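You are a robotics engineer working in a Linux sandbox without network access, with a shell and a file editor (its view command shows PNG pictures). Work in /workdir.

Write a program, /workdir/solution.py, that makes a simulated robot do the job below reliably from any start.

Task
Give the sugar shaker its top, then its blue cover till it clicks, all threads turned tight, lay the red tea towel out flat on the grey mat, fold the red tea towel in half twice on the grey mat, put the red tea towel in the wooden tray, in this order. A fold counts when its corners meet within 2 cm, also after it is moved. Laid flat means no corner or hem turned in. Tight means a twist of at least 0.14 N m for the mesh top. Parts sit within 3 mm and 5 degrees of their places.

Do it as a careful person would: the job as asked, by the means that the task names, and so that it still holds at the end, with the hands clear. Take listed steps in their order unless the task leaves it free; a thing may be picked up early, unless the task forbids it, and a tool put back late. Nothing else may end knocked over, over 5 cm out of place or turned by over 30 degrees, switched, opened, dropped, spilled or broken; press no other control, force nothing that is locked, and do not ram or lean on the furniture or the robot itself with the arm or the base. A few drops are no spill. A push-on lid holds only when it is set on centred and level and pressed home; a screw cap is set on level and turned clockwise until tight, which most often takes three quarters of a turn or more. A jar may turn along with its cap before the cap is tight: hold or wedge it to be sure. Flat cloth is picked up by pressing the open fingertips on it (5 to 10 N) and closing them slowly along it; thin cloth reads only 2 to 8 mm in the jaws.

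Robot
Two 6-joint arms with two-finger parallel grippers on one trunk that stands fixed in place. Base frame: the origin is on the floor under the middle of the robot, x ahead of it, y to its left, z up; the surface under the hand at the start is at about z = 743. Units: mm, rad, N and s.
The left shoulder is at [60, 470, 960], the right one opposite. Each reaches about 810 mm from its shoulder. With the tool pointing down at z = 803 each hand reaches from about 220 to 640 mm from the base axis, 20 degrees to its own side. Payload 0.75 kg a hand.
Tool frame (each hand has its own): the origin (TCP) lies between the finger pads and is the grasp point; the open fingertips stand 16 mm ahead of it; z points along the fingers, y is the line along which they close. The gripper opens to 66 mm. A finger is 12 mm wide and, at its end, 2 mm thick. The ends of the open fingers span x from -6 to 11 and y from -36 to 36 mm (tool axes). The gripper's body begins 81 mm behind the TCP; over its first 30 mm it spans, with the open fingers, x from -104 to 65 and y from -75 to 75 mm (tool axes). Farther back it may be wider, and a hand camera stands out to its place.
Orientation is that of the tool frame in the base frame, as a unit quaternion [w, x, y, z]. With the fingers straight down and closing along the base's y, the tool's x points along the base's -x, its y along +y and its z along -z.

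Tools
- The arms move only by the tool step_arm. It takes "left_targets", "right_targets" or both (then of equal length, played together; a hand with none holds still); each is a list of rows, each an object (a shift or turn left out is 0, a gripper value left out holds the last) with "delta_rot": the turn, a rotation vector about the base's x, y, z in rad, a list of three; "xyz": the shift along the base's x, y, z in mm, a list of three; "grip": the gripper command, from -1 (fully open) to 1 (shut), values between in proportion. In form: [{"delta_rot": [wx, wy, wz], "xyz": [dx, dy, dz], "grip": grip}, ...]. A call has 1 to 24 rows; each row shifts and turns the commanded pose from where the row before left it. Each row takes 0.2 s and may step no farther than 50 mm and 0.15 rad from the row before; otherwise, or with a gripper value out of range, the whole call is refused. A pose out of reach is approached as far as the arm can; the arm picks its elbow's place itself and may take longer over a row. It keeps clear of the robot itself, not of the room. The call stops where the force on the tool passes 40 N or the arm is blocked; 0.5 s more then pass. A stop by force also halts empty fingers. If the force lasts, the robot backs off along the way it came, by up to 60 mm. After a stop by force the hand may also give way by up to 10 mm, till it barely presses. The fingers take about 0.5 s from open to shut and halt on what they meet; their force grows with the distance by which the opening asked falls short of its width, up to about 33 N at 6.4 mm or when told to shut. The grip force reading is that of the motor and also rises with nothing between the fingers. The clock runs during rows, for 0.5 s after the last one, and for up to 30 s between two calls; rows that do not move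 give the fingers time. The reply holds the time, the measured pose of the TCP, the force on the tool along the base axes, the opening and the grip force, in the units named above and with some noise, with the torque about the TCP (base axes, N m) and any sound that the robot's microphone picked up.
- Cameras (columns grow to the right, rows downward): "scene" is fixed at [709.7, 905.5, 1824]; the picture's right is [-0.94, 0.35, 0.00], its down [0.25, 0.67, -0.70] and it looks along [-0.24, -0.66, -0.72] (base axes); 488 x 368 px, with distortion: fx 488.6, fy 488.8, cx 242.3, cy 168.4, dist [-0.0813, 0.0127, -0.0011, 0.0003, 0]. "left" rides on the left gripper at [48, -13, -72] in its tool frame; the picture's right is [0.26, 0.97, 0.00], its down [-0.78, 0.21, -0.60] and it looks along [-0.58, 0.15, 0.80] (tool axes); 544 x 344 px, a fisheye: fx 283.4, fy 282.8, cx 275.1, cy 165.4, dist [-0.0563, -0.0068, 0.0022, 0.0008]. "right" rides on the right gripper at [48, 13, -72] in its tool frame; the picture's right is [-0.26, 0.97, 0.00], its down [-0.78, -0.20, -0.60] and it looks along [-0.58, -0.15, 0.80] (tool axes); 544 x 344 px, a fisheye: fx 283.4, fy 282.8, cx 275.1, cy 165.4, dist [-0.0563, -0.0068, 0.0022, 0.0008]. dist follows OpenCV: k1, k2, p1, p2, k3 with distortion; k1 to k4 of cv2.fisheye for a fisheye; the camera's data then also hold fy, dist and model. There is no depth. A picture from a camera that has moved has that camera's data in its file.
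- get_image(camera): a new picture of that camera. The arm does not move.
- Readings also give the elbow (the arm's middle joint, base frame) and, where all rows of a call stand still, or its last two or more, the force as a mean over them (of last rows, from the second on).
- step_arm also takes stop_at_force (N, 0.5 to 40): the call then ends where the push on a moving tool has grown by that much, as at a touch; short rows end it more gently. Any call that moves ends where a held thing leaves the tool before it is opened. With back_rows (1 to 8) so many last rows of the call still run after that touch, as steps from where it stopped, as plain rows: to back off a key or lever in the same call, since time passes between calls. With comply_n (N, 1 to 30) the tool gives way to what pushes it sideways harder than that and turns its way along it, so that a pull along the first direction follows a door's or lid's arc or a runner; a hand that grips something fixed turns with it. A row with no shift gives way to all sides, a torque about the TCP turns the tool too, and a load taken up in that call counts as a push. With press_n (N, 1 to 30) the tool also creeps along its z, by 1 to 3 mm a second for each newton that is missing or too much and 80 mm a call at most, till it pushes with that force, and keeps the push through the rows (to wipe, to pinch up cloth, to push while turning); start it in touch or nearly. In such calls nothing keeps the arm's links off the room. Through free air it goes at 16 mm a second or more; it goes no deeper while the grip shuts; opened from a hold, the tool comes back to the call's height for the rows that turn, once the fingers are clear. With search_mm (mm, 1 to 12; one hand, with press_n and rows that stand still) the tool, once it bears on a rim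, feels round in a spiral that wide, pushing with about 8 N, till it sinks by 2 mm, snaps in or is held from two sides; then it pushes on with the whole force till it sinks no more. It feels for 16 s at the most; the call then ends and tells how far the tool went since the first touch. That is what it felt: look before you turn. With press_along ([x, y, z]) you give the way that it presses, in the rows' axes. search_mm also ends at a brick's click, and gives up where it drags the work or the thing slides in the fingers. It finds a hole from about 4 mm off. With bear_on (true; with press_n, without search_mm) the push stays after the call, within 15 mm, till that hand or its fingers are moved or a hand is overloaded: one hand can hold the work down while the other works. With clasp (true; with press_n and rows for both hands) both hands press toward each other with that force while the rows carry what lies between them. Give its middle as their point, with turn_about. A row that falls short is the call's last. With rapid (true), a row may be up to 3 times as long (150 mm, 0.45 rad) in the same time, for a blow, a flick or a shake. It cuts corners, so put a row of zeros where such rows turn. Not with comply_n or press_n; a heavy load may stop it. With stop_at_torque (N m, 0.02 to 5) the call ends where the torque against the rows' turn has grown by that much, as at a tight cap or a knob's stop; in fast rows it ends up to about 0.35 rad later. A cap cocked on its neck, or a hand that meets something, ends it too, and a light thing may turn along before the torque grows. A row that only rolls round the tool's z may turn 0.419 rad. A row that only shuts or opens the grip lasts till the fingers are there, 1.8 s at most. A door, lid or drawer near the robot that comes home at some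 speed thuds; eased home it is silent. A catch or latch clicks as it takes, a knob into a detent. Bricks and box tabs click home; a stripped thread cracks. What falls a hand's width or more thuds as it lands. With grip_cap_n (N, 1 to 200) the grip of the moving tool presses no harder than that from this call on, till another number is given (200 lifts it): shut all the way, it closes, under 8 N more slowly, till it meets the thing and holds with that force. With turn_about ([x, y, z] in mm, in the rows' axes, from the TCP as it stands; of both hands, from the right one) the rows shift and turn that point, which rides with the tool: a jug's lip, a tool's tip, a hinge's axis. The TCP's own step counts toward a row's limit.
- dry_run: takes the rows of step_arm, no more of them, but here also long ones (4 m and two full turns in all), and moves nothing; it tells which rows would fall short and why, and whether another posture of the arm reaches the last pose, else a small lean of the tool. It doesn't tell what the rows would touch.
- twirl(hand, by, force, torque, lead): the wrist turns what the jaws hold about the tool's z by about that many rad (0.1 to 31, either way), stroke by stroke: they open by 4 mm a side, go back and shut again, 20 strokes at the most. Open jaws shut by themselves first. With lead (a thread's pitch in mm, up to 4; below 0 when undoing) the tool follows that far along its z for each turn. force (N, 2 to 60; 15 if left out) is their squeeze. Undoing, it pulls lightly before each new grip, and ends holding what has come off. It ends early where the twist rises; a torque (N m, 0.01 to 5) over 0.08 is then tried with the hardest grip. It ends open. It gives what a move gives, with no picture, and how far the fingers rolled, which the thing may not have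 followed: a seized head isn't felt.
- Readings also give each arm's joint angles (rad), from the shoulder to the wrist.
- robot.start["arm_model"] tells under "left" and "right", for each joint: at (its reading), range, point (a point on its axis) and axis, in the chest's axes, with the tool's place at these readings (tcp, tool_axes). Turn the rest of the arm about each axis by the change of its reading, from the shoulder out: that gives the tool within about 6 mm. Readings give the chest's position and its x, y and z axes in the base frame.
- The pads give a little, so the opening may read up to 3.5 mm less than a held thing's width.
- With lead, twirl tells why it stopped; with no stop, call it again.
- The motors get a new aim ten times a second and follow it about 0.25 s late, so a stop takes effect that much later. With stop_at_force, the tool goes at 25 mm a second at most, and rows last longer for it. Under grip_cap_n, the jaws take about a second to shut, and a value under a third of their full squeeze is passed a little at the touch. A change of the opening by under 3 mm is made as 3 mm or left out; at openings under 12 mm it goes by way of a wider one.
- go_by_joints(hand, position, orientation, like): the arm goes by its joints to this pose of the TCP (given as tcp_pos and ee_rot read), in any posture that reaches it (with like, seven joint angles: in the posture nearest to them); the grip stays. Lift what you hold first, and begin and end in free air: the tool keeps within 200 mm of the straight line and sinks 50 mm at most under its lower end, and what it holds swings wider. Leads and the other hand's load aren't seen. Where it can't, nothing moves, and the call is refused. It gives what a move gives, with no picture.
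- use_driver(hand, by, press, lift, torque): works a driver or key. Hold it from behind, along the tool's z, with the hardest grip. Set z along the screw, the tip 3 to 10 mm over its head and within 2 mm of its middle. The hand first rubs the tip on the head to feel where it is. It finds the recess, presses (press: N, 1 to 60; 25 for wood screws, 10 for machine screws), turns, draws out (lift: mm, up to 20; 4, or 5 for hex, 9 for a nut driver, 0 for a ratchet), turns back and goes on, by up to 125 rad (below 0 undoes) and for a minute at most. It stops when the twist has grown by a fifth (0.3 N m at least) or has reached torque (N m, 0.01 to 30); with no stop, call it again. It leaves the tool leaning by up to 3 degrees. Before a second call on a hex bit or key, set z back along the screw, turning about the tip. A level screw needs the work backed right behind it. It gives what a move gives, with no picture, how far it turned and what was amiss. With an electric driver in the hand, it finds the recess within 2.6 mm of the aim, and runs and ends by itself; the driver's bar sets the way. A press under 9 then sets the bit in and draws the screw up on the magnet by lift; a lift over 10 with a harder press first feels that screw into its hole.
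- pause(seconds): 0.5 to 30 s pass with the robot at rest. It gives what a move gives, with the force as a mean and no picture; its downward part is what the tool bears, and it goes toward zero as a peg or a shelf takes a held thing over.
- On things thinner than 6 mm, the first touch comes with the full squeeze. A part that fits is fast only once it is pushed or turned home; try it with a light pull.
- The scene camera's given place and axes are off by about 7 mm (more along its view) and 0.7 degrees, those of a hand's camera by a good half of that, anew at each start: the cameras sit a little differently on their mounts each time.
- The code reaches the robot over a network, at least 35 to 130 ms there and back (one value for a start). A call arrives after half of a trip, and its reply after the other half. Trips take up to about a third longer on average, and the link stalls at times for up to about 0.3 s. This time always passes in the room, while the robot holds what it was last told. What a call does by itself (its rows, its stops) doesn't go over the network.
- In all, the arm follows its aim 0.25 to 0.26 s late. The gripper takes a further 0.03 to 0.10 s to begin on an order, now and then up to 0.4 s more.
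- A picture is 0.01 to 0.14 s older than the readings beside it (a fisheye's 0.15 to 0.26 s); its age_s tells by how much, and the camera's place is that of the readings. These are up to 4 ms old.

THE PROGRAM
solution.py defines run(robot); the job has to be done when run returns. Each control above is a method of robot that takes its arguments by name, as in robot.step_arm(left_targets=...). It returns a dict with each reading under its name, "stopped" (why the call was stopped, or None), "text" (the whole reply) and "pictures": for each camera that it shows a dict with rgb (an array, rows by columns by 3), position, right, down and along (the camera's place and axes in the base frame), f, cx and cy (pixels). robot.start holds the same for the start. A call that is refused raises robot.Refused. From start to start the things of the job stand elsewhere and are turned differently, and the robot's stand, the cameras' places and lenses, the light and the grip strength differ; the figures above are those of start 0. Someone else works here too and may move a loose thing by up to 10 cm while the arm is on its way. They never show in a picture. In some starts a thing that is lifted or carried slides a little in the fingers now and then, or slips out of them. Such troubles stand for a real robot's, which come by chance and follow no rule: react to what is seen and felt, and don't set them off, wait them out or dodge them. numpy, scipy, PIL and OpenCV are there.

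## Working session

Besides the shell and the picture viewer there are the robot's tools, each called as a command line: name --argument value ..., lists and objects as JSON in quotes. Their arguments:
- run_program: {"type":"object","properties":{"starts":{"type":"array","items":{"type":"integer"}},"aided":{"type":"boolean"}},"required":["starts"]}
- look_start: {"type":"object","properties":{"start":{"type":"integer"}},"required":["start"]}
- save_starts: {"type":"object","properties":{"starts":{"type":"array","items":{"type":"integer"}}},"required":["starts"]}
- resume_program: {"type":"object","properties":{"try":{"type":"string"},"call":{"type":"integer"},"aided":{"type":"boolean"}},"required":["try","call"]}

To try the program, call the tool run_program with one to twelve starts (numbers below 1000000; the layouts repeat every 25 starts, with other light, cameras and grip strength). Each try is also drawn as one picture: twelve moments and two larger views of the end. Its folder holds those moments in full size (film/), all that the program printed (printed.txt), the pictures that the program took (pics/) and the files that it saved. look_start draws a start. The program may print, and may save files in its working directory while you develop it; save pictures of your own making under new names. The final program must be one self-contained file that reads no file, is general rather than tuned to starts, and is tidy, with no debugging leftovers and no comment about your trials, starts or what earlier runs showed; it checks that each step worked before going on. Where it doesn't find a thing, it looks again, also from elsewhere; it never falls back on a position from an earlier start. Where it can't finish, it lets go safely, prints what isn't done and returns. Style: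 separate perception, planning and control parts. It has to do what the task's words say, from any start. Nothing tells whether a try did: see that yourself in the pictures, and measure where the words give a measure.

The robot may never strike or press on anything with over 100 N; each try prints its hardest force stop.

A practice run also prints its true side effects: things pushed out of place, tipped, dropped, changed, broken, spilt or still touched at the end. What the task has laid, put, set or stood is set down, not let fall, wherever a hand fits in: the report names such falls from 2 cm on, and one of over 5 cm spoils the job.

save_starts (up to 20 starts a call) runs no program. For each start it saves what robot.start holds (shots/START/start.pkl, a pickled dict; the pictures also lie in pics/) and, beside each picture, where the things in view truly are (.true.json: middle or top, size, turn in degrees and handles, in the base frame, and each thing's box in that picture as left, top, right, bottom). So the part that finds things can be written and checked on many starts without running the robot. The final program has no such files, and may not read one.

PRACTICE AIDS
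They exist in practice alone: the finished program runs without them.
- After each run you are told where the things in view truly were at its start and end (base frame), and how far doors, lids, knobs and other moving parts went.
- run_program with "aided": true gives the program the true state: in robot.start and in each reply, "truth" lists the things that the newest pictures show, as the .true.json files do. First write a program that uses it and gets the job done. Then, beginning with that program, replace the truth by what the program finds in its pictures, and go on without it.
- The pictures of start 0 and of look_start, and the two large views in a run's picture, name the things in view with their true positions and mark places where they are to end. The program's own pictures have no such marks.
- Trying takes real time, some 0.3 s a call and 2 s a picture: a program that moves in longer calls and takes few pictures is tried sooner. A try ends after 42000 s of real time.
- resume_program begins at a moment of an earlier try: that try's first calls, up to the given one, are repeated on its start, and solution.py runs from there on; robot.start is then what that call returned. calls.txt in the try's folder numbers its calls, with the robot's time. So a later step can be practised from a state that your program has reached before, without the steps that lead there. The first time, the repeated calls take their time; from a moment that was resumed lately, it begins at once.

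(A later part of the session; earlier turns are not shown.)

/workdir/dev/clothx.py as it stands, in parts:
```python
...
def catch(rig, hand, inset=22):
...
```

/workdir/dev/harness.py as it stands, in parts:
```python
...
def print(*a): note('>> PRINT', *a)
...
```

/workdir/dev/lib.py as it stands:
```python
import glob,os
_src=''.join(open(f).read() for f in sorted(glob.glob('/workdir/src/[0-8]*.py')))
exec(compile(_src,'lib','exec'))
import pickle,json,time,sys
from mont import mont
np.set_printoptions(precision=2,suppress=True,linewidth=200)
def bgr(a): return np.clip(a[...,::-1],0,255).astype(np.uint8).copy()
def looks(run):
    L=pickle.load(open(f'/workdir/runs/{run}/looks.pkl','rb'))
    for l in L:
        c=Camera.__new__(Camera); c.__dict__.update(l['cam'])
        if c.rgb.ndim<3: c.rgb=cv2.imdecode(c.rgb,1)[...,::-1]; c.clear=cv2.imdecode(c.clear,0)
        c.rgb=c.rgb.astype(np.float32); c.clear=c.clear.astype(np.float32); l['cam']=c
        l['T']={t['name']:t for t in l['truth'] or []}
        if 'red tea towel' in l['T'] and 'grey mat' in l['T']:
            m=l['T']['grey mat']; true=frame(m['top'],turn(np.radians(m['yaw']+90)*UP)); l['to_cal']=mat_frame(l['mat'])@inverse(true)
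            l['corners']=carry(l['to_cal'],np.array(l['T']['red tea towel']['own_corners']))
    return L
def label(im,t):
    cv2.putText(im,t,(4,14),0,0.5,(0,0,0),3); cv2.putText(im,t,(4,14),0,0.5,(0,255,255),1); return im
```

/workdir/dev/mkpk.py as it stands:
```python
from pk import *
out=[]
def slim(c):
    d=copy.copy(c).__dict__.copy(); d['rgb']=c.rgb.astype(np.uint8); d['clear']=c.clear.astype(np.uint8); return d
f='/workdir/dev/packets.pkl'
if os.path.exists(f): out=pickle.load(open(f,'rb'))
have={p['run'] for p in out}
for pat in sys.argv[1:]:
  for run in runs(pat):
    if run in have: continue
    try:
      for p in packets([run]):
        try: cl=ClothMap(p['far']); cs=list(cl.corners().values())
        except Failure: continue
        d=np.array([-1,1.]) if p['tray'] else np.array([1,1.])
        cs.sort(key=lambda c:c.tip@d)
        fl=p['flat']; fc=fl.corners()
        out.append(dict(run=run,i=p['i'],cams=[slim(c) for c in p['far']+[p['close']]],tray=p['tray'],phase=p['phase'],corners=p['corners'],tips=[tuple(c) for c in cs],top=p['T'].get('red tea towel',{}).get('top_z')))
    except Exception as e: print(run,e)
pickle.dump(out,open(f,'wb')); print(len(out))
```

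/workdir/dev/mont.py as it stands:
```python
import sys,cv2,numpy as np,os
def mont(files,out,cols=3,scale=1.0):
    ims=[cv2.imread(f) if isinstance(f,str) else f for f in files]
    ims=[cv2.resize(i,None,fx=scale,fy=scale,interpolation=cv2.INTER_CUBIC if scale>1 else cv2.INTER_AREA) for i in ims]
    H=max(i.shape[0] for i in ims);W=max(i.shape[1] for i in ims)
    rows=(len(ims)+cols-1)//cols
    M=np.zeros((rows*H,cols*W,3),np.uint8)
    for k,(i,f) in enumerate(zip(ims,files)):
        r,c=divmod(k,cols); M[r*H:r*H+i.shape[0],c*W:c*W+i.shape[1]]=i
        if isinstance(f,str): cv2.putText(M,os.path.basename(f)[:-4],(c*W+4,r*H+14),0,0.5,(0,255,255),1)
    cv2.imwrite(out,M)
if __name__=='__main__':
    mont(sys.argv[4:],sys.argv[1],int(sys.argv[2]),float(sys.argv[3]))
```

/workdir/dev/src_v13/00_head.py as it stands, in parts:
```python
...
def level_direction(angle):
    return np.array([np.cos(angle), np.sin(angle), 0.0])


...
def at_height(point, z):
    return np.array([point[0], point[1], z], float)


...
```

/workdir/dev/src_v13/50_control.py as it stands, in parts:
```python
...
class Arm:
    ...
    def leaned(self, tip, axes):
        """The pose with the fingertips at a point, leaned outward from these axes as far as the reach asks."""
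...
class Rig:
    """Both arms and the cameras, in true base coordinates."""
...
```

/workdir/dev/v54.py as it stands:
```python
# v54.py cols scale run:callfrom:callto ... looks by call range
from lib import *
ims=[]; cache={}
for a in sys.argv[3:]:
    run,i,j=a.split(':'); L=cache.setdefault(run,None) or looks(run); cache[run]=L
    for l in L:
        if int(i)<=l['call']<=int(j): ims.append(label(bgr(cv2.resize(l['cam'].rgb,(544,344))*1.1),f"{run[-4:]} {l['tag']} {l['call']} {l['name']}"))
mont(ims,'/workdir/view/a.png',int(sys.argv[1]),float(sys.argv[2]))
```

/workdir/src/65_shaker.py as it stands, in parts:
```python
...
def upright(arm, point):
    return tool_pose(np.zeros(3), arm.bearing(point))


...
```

View /workdir/view/a.png

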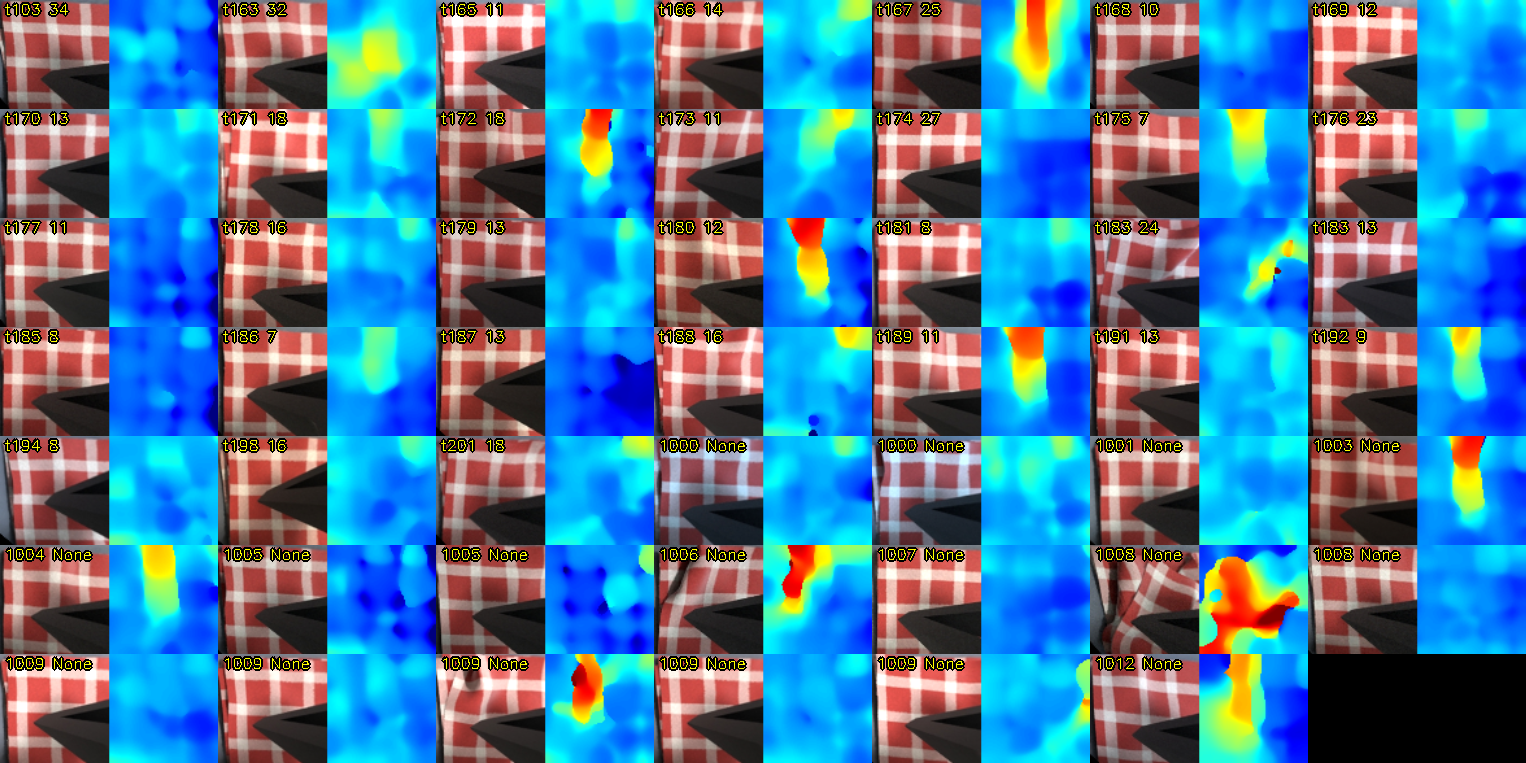

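```bash
cd /workdir/dev && grep -n "def runs" -A4 tops.py; timeout 570 python3 mkpk.py '076*' '084*' && python3 v52.py 0 076
```

```text
20:def runs(pat): return [p.split('/')[-1] for p in sorted(glob.glob('/workdir/runs/'+pat),key=lambda p:int(p.split('start')[-1]))]
21-if __name__=='__main__':
22-  ims=[]
23-  for a in sys.argv[3:]:
24-    pat,sel,tag=(a.split(':')+['',''])[:3]
132
t218 true 13 g17 base 5.3 near 1.0 hem 1.0 all 2.2 mean 0.7 thru 1.0 len [143. 209.]
t210 true 19 g20 base 5.6 near 1.1 hem 2.3 all 2.3 mean 0.9 thru 0.9 len [135. 205.]
t213 true 12 g14 base 6.6 near 2.3 hem 2.3 all 2.3 mean 1.2 thru 1.4 len [139. 213.]
t206 true 12 g14 base 7.6 near 1.9 hem 2.2 all 2.9 mean 0.9 thru 0.5 len [143. 210.]
t223 true 12 g3 base 6.6 near 1.4 hem 2.1 all 3.2 mean 0.8 thru 0.6 len [142. 207.]
t202 true 6 g2 base 5.3 near 2.2 hem 3.7 all 3.7 mean 0.8 thru 0.7 len [142. 198.]
t210 true 9 g5 base 6.0 near 0.8 hem 1.9 all 3.7 mean 0.9 thru 0.6 len [142. 204.]
t215 true 10 g11 base 6.3 near 3.4 hem 3.4 all 3.9 mean 1.6 thru 1.7 len [139. 208.]
t221 true 9 g5 base 7.6 near 1.2 hem 4.5 all 4.5 mean 1.8 thru 1.7 len [143. 208.]
t209 true 19 g20 base 7.3 near 4.6 hem 4.6 all 4.6 mean 0.8 thru 1.0 len [145. 211.]
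t209 true 19 g15 base 7.1 near 4.8 hem 4.8 all 4.8 mean 1.4 thru 1.7 len [144. 214.]
t217 true 6 g6 base 5.5 near 1.2 hem 2.9 all 5.3 mean 1.8 thru 1.4 len [143. 208.]
t208 true 12 g8 base 6.1 near 4.2 hem 5.5 all 5.5 mean 1.4 thru 1.1 len [142. 211.]
t218 true 28 g23 base 6.1 near 0.6 hem 5.6 all 5.6 mean 1.4 thru 1.0 len [135. 202.]
t222 true 13 g15 base 7.0 near 1.3 hem 1.9 all 5.6 mean 0.4 thru 1.0 len [137. 205.]
t212 true 14 g2 base 4.6 near 2.6 hem 2.8 all 6.1 mean 2.0 thru 1.8 len [147. 205.]
t224 true 14 g8 base 6.4 near 5.9 hem 5.9 all 7.2 mean 1.7 thru 0.1 len [147. 208.]
t202 true 17 g21 base 4.5 near 1.5 hem 2.4 all 7.8 mean 1.6 thru 1.0 len [133. 208.]
t220 true 8 g6 base 7.6 near 2.4 hem 2.6 all 8.1 mean 2.2 thru 1.2 len [144. 209.]
t215 true 16 g15 base 7.8 near 0.5 hem 1.5 all 10.9 mean 1.9 thru 2.2 len [135. 205.]
t216 true 11 g4 base 6.2 near 1.2 hem 1.8 all 10.9 mean 3.1 thru 1.2 len [139. 207.]
t203 true 8 g5 base 6.7 near 3.3 hem 6.8 all 11.4 mean 2.6 thru 1.7 len [137. 199.]
t211 true 14 g13 base 6.3 near 8.7 hem 12.1 all 12.1 mean 3.1 thru 3.3 len [133. 211.]
t214 true 16 g17 base 6.0 near 0.7 hem 2.7 all 13.7 mean 4.1 thru 3.1 len [143. 202.]
t209 true 6 g6 base 7.6 near 0.6 hem 1.2 all 13.8 mean 3.6 thru 1.8 len [142. 202.]
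t202 true 123 g28 base 4.5 near -0.0 hem 11.9 all 13.8 mean 2.7 thru 2.3 len [139. 199.]
t203 true 22 g7 base 6.3 near 1.0 hem 9.9 all 14.2 mean 6.6 thru 9.7 len [140. 196.]
t211 true 41 g6 base 8.6 near 12.7 hem 15.2 all 15.2 mean 7.3 thru 12.1 len [148. 191.]
t219 true 17 g13 base 7.6 near 0.6 hem 2.9 all 16.5 mean 5.7 thru 6.3 len [143. 194.]
t204 true 14 g15 base 5.6 near 7.3 hem 8.5 all 18.2 mean 8.4 thru 9.2 len [143. 192.]
t208 true 27 g17 base 7.1 near -0.7 hem 1.8 all 18.8 mean 4.0 thru 7.1 len [137. 210.]
```

View /workdir/view/a.png

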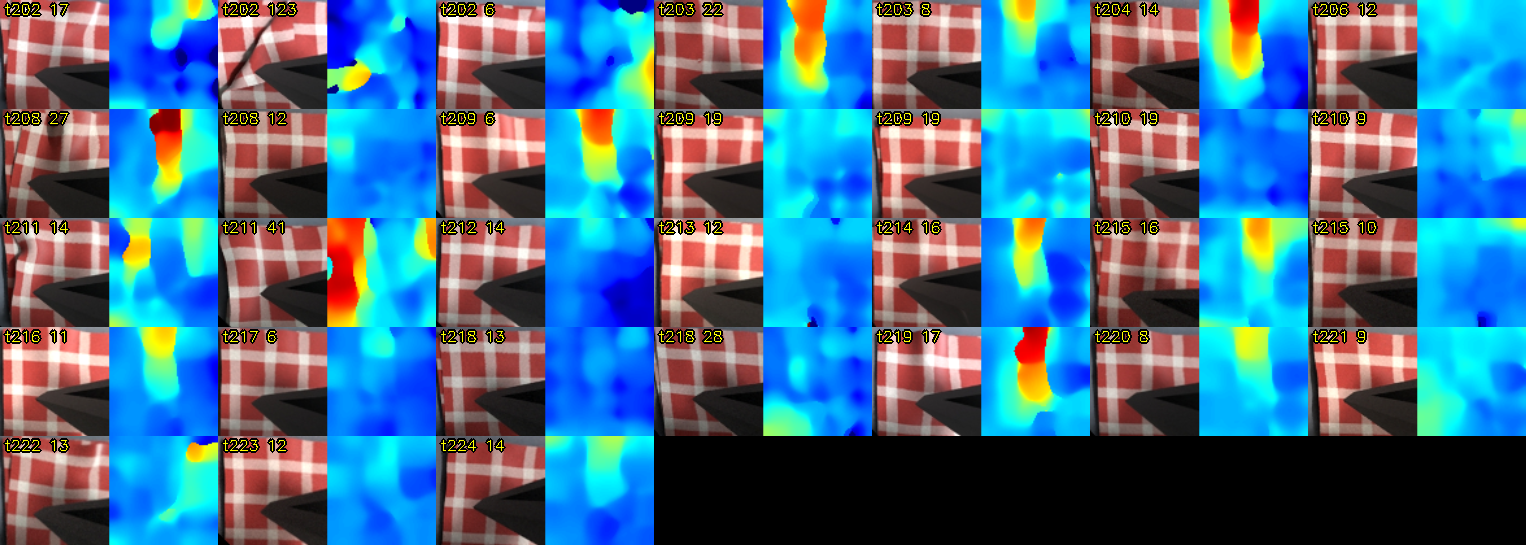

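```bash
cd /workdir/dev && for s in 214 220 216 222 238; do echo == $s; grep '>>' ../runs/084_start$s/log.txt | grep -B9 -E "did not open|slipped|miss 8[08]" | grep -v PRINT | cut -c1-230; done
```

```text
== 214
[160 256s] >> < put_towel_down 
[173 279s] >> < pinch True aim [array([375,  -5, 745])] lean [0.0] r:w2.2 tip[378   0 746] c3@119
[198 315s] >> < catch_lowest_corner span 365 l:w1.6 tip[331  -4 910] c2@25 r:w1.9 tip[ 390    0 1253] c0@81
[231 365s] >> < catch_lowest_corner span 475 l:w1.6 tip[ 389    0 1310] c2@22 r:w1.6 tip[439  41 858] c0@24
[235 376s] >> < flaps {'left': 0.0, 'right': 0.0}
[239 381s] >> < flaps {'left': 0.42, 'right': 0.0}
[248 392s] >> < pinch True aim [array([457, -40, 745])] lean [0.0] l:w1.6 tip[277 226 758] c2@19 r:w2.7 tip[452 -27 744] c1@21
[255 408s] >> < lay_by_hem 1
[263 419s] >> SURVEY miss 88 dent 69 [-1, 0, 3, 0] [[291.0, 287.0], [381.0, 271.0]] TRUE [[269, -218, 744], [555, -253, 745], [583, 131, 759], [360, 58, 746]] [288, 386, 235, 293] top 774.0 open 0.75 spread 470.8
== 220
[38 54s] >> < pinch True aim [array([454, 345, 745])] lean [0.0] l:w5.8 tip[456 344 743] c0@75
[57 86s] >> < catch_lowest_corner span 309 l:w3.5 tip[ 390    0 1209] c2@92 r:w1.4 tip[367  63 924] c0@36
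[88 138s] >> < catch_lowest_corner span 476 l:w2.2 tip[331 -70 857] c2@21 r:w0.8 tip[ 388    1 1307] c0@40
[92 150s] >> < flaps {'left': 0.0, 'right': 0.0}
[96 155s] >> < flaps {'left': 0.13, 'right': 0.0}
[106 168s] >> < pinch True aim [array([444, -36, 745])] lean [0.0] l:w2.2 tip[290 226 762] c2@19 r:w2.6 tip[436 -22 746] c1@21
[113 190s] >> < lay_by_hem 1
[122 201s] >> < smooth_towel FAILED the towel did not open
== 216
[185 297s] >> < pinch False aim [array([384,   1, 745])] lean [0.0] 
[185 297s] >> SURVEY  [3, 1, 3, 2] [[136.0, 146.0], [199.0, 202.0]] TRUE [[455, 89, 749], [455, 95, 747], [452, 95, 746], [451, 88, 744]] [6, 3, 7, 6] top 765.0 open 0.26 spread 8.6
[198 318s] >> < pinch True aim [array([348, -88, 745])] lean [0.0] r:w6.2 tip[366 -81 747] c3@184
[235 374s] >> < catch_lowest_corner span 225 l:w1.7 tip[ 366   -6 1005] c1@15 r:w4.0 tip[ 391    0 1209] c1@192
[256 410s] >> < catch_lowest_corner span 471 l:w1.4 tip[ 388   -1 1309] c3@24 r:w1.9 tip[423  19 862] c1@24
[260 421s] >> < flaps {'left': 0.15, 'right': 0.0}
[264 426s] >> < flaps {'left': 0.0, 'right': 0.0}
[274 444s] >> < pinch True aim [array([395, -66, 745])] lean [0.0] l:w1.4 tip[286 226 760] c3@24 r:w2.5 tip[391 -45 745] c0@20
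[284 465s] >> < lay_by_hem 1
[293 476s] >> < smooth_towel FAILED the towel did not open
== 222
[39 52s] >> < pinch True aim [array([446, 354, 745])] lean [0.0] l:w3.2 tip[448 351 743] c0@75
[58 83s] >> < catch_lowest_corner span 330 l:w2.9 tip[ 391   -1 1209] c2@95 r:w1.4 tip[405  53 900] c0@34
[79 117s] >> < catch_lowest_corner span 479 l:w1.4 tip[407 -34 849] c2@18 r:w0.6 tip[ 389    0 1312] c0@43
== 238
[120 194s] >> < put_towel_down 
[126 202s] >> SURVEY miss 6 dent 17 [9, -4, 2, 6] [[277.0, 271.0], [412.0, 408.0]] TRUE [[618, -283, 744], [337, -284, 744], [330, 130, 744], [595, 116, 744]] [281, 415, 265, 400] top 753.0 open 0.98 spread 503.6
[136 216s] >> < pinch True aim [array([ 604, -253,  745])] lean [0.05] r:w2.5 tip[ 611 -238  749] c0@22
[155 252s] >> < catch_lowest_corner span 454 l:w2.2 tip[325   3 879] c2@33 r:w2.5 tip[ 389    0 1310] c0@27
[176 287s] >> < catch_lowest_corner span 468 l:w2.0 tip[ 389    0 1308] c2@30 r:w1.6 tip[411  70 864] c0@31
[180 298s] >> < flaps {'left': 0.05, 'right': 0.0}
[184 303s] >> < flaps {'left': 0.09, 'right': 0.0}
[194 317s] >> < pinch True aim [array([449, -77, 745])] lean [0.0] l:w2.0 tip[329 222 760] c2@25 r:w2.3 tip[448 -59 747] c1@20
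[201 338s] >> < lay_by_hem 1
[210 349s] >> < smooth_towel FAILED the towel did not open
```

```bash
cd /workdir/dev && rm -f ../view/a.png; python3 v54.py 5 0.62 084_start214:239:242 084_start214:262:263 084_start220:96:99 084_start220:121:122 084_start216:264:268 084_start216:292:293 084_start238:184:188 084_start238:209:210 084_start224:192:196 084_start224:228:234; grep '>>' ../runs/084_start222/log.txt | sed -n 3,8p | cut -c1-200
```

```text
[79 117s] >> < catch_lowest_corner span 479 l:w1.4 tip[407 -34 849] c2@18 r:w0.6 tip[ 389    0 1312] c0@43
[80 122s] >> PRINT Setback: the towel slipped out of the fingers
[87 139s] >> < put_towel_down 
[103 167s] >> < pinch True aim [array([414,  32, 745])] lean [0.0] l:w2.9 tip[419  28 750] c3@55
[133 213s] >> < catch_lowest_corner span 223 l:w2.6 tip[ 390    0 1209] c3@53 r:w2.0 tip[ 329  -49 1023] c0@26
[154 249s] >> < catch_lowest_corner span 469 l:w1.7 tip[421 -30 863] c2@31 r:w1.7 tip[ 389    0 1307] c0@23
```

View /workdir/view/a.png

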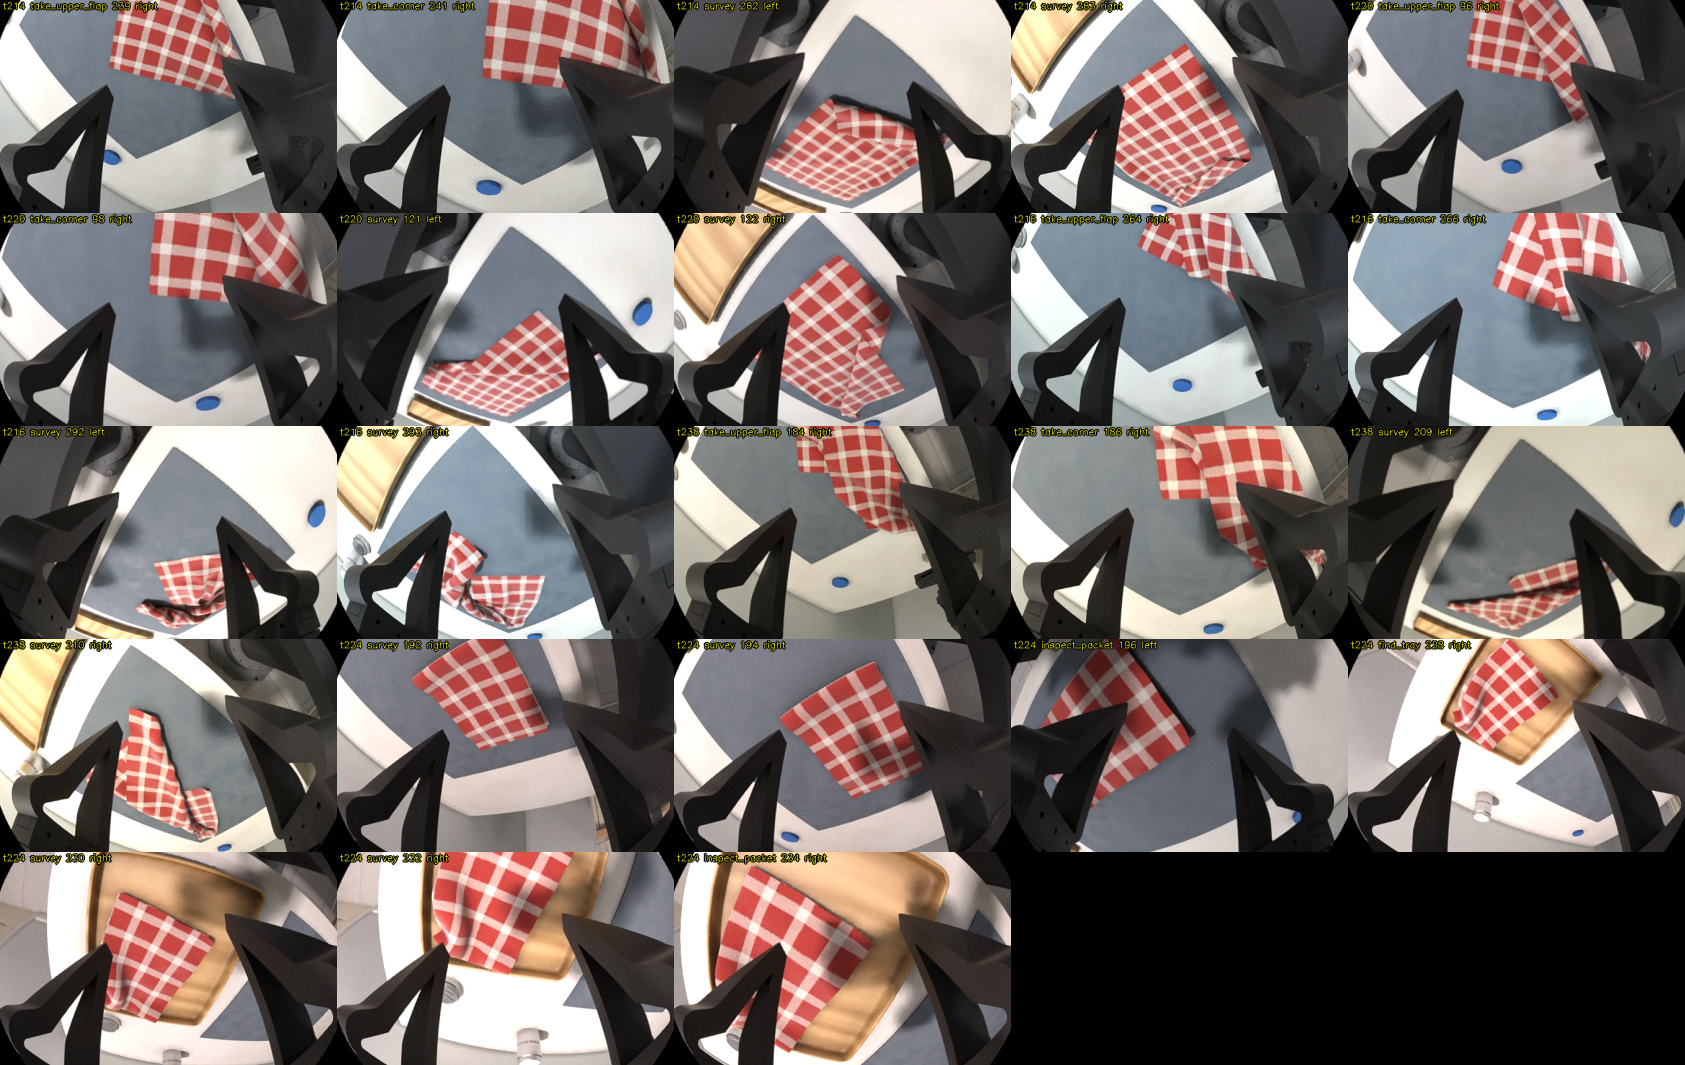

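```bash
cd /workdir/dev && cat > flapstat.py <<'EOF'
import re,glob,sys
rows=[]
for r in sys.argv[1:]:
  for f in sorted(glob.glob(f'/workdir/runs/{r}_*/log.txt')):
    fl=[];catch=[];laid=False;att=0
    for l in open(f):
        if '>>' not in l: continue
        m=re.search(r"flaps (\{.*\})",l)
        if m: fl.append(eval(m.group(1)))
        res=None
        if 'catch_lowest_corner span' in l:
            if len(fl)>=2: rows.append((max(fl[-1].values()),f.split('/')[3],att,fl,catch[-1],'again'))
            fl=[]; catch.append(' '.join(re.findall(r'span \d+|w[\d.]+|c\d@\d+',l)))
        if '< lay_by_hem' in l: laid=True
        m=re.search(r'SURVEY miss (\d+)',l)
        if m: res=m[0]
        if 'FAILED' in l or 'Setback' in l: res=l[-25:].strip()
        if 'put_towel_down' in l: att+=1
        if res and len(fl)>=2:
            rows.append((max(fl[-1].values()),f.split('/')[3],att,fl,catch[-1],res)); fl=[]
for r in sorted(rows,key=lambda r:r[0]):
    m=re.search(r'miss (\d+)',r[5])
    if r[0]<0.3 or not m or int(m[1])>35: print(r[0],r[1],r[2],[list(d.values()) for d in r[3]],*r[4:])
print(len(rows),sum(r[0]>=0.3 for r in rows))
EOF
python3 flapstat.py 063 064 065 066 069 076 084
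```

```text
0.0 076_start202 2 [[0.0, 0.0], [0.0, 0.0]] span 461 w1.8 c1@46 w1.8 c3@38 again
0.0 076_start205 2 [[0.0, 0.0], [0.0, 0.0]] span 472 w2.0 c2@26 w1.6 c0@13 again
0.0 076_start205 2 [[0.05, 0.0], [0.0, 0.0]] span 462 w2.0 c2@26 w2.0 c0@18 again
0.0 084_start216 1 [[0.15, 0.0], [0.0, 0.0]] span 471 w1.4 c3@24 w1.9 c1@24 D the towel did not open
0.09 084_start238 1 [[0.05, 0.0], [0.09, 0.0]] span 468 w2.0 c2@30 w1.6 c0@31 D the towel did not open
0.1 076_start203 3 [[0.1, 0.0], [0.1, 0.0]] span 479 w1.8 c0@21 w1.5 c2@31 D the towel did not open
0.11 084_start214 0 [[0.0, 0.0], [0.11, 0.0]] span 480 w1.1 c2@29 w1.1 c0@23 SURVEY miss 3
0.13 084_start220 0 [[0.0, 0.0], [0.13, 0.0]] span 476 w2.2 c2@21 w0.8 c0@40 D the towel did not open
0.18 069_start191 1 [[0.0, 0.21], [0.0, 0.18]] span 484 w1.7 c2@33 w1.7 c0@31 SURVEY miss 59
0.18 076_start204 1 [[0.0, 0.35], [0.0, 0.18]] span 474 w2.0 c3@21 w2.0 c1@32 D the towel did not open
0.19 084_start218 0 [[0.08, 0.28], [0.06, 0.19]] span 483 w1.8 c2@16 w1.6 c0@23 SURVEY miss 9
0.22 065_start168 0 [[0.16, 0.17], [0.17, 0.22]] span 478 w2.0 c3@21 w1.7 c1@16 SURVEY miss 29
0.25 065_start172 1 [[0.34, 0.18], [0.25, 0.0]] span 484 w1.6 c2@21 w1.6 c0@16 again
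0.26 076_start211 3 [[0.24, 0.13], [0.26, 0.09]] span 471 w1.9 c3@37 w1.7 c1@31 SURVEY miss 13
0.27 064_start159 0 [[0.0, 0.3], [0.0, 0.27]] span 471 w1.9 c2@34 w1.6 c0@17 SURVEY miss 93
0.27 069_start199 1 [[0.42, 0.03], [0.27, 0.03]] span 468 w1.3 c0@24 w2.6 c2@47 SURVEY miss 6
0.27 076_start204 3 [[0.03, 0.26], [0.07, 0.27]] span 479 w1.8 c3@35 w1.8 c1@23 SURVEY miss 11
0.27 076_start209 1 [[0.46, 0.0], [0.27, 0.0]] span 490 w0.3 c2@47 w1.4 c0@28 D the towel did not open
0.28 063_start139 0 [[0.0, 0.0], [0.28, 0.0]] span 475 w1.9 c2@19 w1.5 c0@28 SURVEY miss 16
0.28 063_start148 0 [[0.26, 0.11], [0.23, 0.28]] span 481 w1.9 c2@29 w1.6 c0@36 again
0.28 063_start148 0 [[0.17, 0.29], [0.11, 0.28]] span 480 w1.9 c2@23 w1.6 c0@32 SURVEY miss 10
0.28 066_start180 0 [[0.32, 0.28], [0.28, 0.2]] span 489 w1.5 c2@25 w1.8 c0@19 again
0.28 076_start211 2 [[0.28, 0.26], [0.28, 0.19]] span 469 w1.7 c1@26 w1.9 c3@34 SURVEY miss 9
0.29 065_start170 0 [[0.0, 0.35], [0.0, 0.29]] span 472 w1.8 c2@31 w1.2 c0@24 SURVEY miss 8
0.29 076_start202 3 [[0.33, 0.12], [0.29, 0.16]] span 479 w1.9 c3@27 w1.6 c1@26 SURVEY miss 6
0.32 069_start193 1 [[0.17, 0.0], [0.18, 0.32]] span 458 w1.6 c2@34 w2.0 c0@22 again
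0.34 069_start193 0 [[0.0, 0.47], [0.0, 0.34]] span 474 w1.6 c2@29 w1.2 c0@24 SURVEY miss 42
0.35 069_start190 0 [[0.0, 0.38], [0.0, 0.35]] span 486 w1.8 c2@25 w1.3 c0@25 SURVEY miss 106
0.35 076_start209 3 [[0.0, 0.02], [0.35, 0.02]] span 482 w2.0 c3@20 w1.7 c1@41 again
0.36 069_start193 1 [[0.17, 0.0], [0.19, 0.36]] span 462 w1.6 c2@33 w2.0 c0@22 again
0.36 076_start211 2 [[0.25, 0.3], [0.36, 0.28]] span 461 w1.4 c1@22 w1.9 c3@34 again
0.37 066_start184 1 [[0.0, 0.26], [0.0, 0.37]] span 474 w1.6 c2@33 w1.9 c0@18 SURVEY miss 59
0.37 069_start193 1 [[0.17, 0.0], [0.26, 0.37]] span 463 w1.6 c2@33 w2.0 c0@21 again
0.37 076_start207 0 [[0.32, 0.0], [0.37, 0.0]] span 458 w1.9 c2@46 w1.4 c0@28 SURVEY miss 48
0.38 065_start168 0 [[0.06, 0.37], [0.0, 0.38]] span 481 w2.0 c2@21 w1.3 c0@21 again
0.39 065_start167 0 [[0.0, 0.06], [0.39, 0.04]] span 468 w2.1 c2@32 w1.5 c0@18 again
0.42 066_start180 0 [[0.46, 0.0], [0.4, 0.42]] span 468 w1.5 c2@30 w1.8 c0@39 again
0.42 084_start214 1 [[0.0, 0.0], [0.42, 0.0]] span 475 w1.6 c2@22 w1.6 c0@24 SURVEY miss 88
0.43 065_start165 0 [[0.0, 0.27], [0.0, 0.43]] span 479 w2.0 c2@23 w1.5 c0@17 SURVEY miss 69
0.43 066_start182 0 [[0.02, 0.0], [0.04, 0.43]] span 476 w1.8 c3@25 w1.6 c1@15 again
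0.45 066_start175 1 [[0.37, 0.15], [0.45, 0.0]] span 484 w1.9 c2@23 w1.4 c0@19 towel lies out of reach
0.46 076_start209 1 [[0.0, 0.04], [0.46, 0.13]] span 482 w1.7 c2@18 w1.7 c0@33 again
0.47 076_start212 0 [[0.51, 0.0], [0.47, 0.25]] span 440 w2.4 c2@57 w1.4 c0@15 SURVEY miss 40
0.48 076_start204 0 [[0.06, 0.48], [0.0, 0.48]] span 482 w1.5 c2@30 w2.1 c0@15 SURVEY miss 49
0.48 076_start207 1 [[0.42, 0.04], [0.48, 0.07]] span 478 w1.9 c2@20 w1.9 c0@24 SURVEY miss 40
0.48 084_start215 0 [[0.0, 0.0], [0.09, 0.48]] span 485 w2.0 c2@24 w1.5 c0@17 again
0.49 084_start223 0 [[0.0, 0.03], [0.49, 0.02]] span 480 w1.1 c2@28 w1.6 c0@35 again
0.5 063_start142 0 [[0.05, 0.0], [0.04, 0.5]] span 467 w1.5 c2@30 w1.3 c0@25 again
0.5 076_start209 0 [[0.0, 0.03], [0.5, 0.06]] span 465 w0.3 c2@48 w1.4 c0@30 again
0.53 069_start199 0 [[0.5, 0.17], [0.53, 0.09]] span 485 w0.3 c2@12 w0.7 c0@48 ipped out of the fingers
0.55 076_start213 0 [[0.0, 0.08], [0.55, 0.06]] span 488 w2.6 c2@13 w1.7 c0@18 again
0.61 065_start169 0 [[0.0, 0.57], [0.0, 0.61]] span 486 w1.6 c2@20 w1.8 c0@17 SURVEY miss 65
142 117
```

```bash
cd /workdir/dev && python3 - <<'EOF'
from lib import *
d=pickle.load(open('/workdir/runs/084_start238/cal.pkl','rb'))
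class R: start=d['start']
rig=Rig(R); arm=rig.arms['left']
for D in range(580,800,20):
    p=at_height(arm.chain.shoulder+D*level_direction(-0.9),746)
    try: print(D, round(np.arccos(-arm.leaned(p,upright(arm,p))[2,2]),2))
    except Failure: print(D,'no')
EOF
grep -B6 -A3 "passed its limit" ../runs/084_start216/log.txt | cut -c1-260
```

```text
580 0.0
600 0.1
620 0.2
640 0.3
660 0.4
680 0.5
700 0.65
720 0.85
740 no
760 no
780 no
[276 453s]    . step_arm  [24, 24] 13.3s l p[434.2, 146.0, 798.8] F[-6.5, 5.2, 1.1] M[-0.08, -0.08, 0.0] w1.4 g32.1 r p[441.3, -192.0, 795.9] F[-5.7, -2.9, 0.5] M[0.13, -0.15, 0.0] w2.4 g25.4 
[277 455s]    . step_arm  [5, 5] 3.8s l p[545.9, 142.8, 768.9] F[-10.7, 7.4, 4.8] M[0.12, 0.16, 0.05] w1.4 g32.2 r p[552.5, -193.0, 764.1] F[-9.9, -4.9, 0.8] M[0.12, -0.13, 0.05] w2.4 g25.1 
[278 456s]    . step_arm  [3, 3] 2.5s l p[552.8, 140.3, 767.9] F[-12.3, 7.8, 10.6] M[-0.1, 0.0, 0.03] w1.6 g32.1 r p[552.3, -192.6, 759.2] F[4.6, 3.0, 5.4] M[-0.17, 0.17, 0.06] w2.4 g25.6 
[279 457s]    . step_arm  [3] 2.9s l p[552.6, 140.5, 765.5] F[-5.9, 2.5, 15.4] M[-0.28, -0.07, 0.06] w1.6 g32.2 
[280 458s]    . step_arm  [3] 2.8s l p[552.8, 140.5, 765.5] F[-3.0, -0.8, 15.9] M[-0.31, 0.02, 0.04] w1.6 g32.3 
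[281 459s]    . step_arm  [3] 3.3s l p[552.6, 140.6, 764.6] F[13.9, -11.0, 21.6] M[-0.22, 0.15, 0.14] w1.7 g32.5 
[282 461s]    . step_arm  [1, 1] 4.3s l p[550.4, 142.6, 759.1] F[6.3, -4.2, 4.7] M[0.06, 0.15, -0.01] w11.8 g0.1 r p[552.3, -192.3, 759.2] F[-1.6, -0.5, 4.6] M[0.14, -0.09, 0.01] w12.2 g0.1 stops so far: 1, the hardest at 54 N stopped in row 1 (left hand): the
[283 464s]    . step_arm {'press_n': 2.0, 'press_along': [0.0, 0.0, -1.0]} [10, 10] 5.4s l p[551.9, 141.2, 759.9] F[-4.9, 3.1, 6.3] M[0.16, 0.27, 0.0] w48.8 g1.4 r p[552.6, -207.8, 759.6] F[8.7, 7.5, 5.7] M[-0.23, 0.2, -0.03] w47.5 g0.0 stops so far: 1, the ha
[284 465s]    . step_arm  [5, 5] 2.3s l p[554.0, 140.6, 845.6] F[-2.1, 0.8, -3.5] M[-0.04, -0.11, 0.01] w48.4 g0.0 r p[557.1, -211.4, 852.3] F[-0.3, -0.5, -3.4] M[0.07, -0.18, -0.03] w48.0 g0.0 stops so far: 1, the hardest at 54 N 
[284 465s] >> < lay_by_hem 1
```

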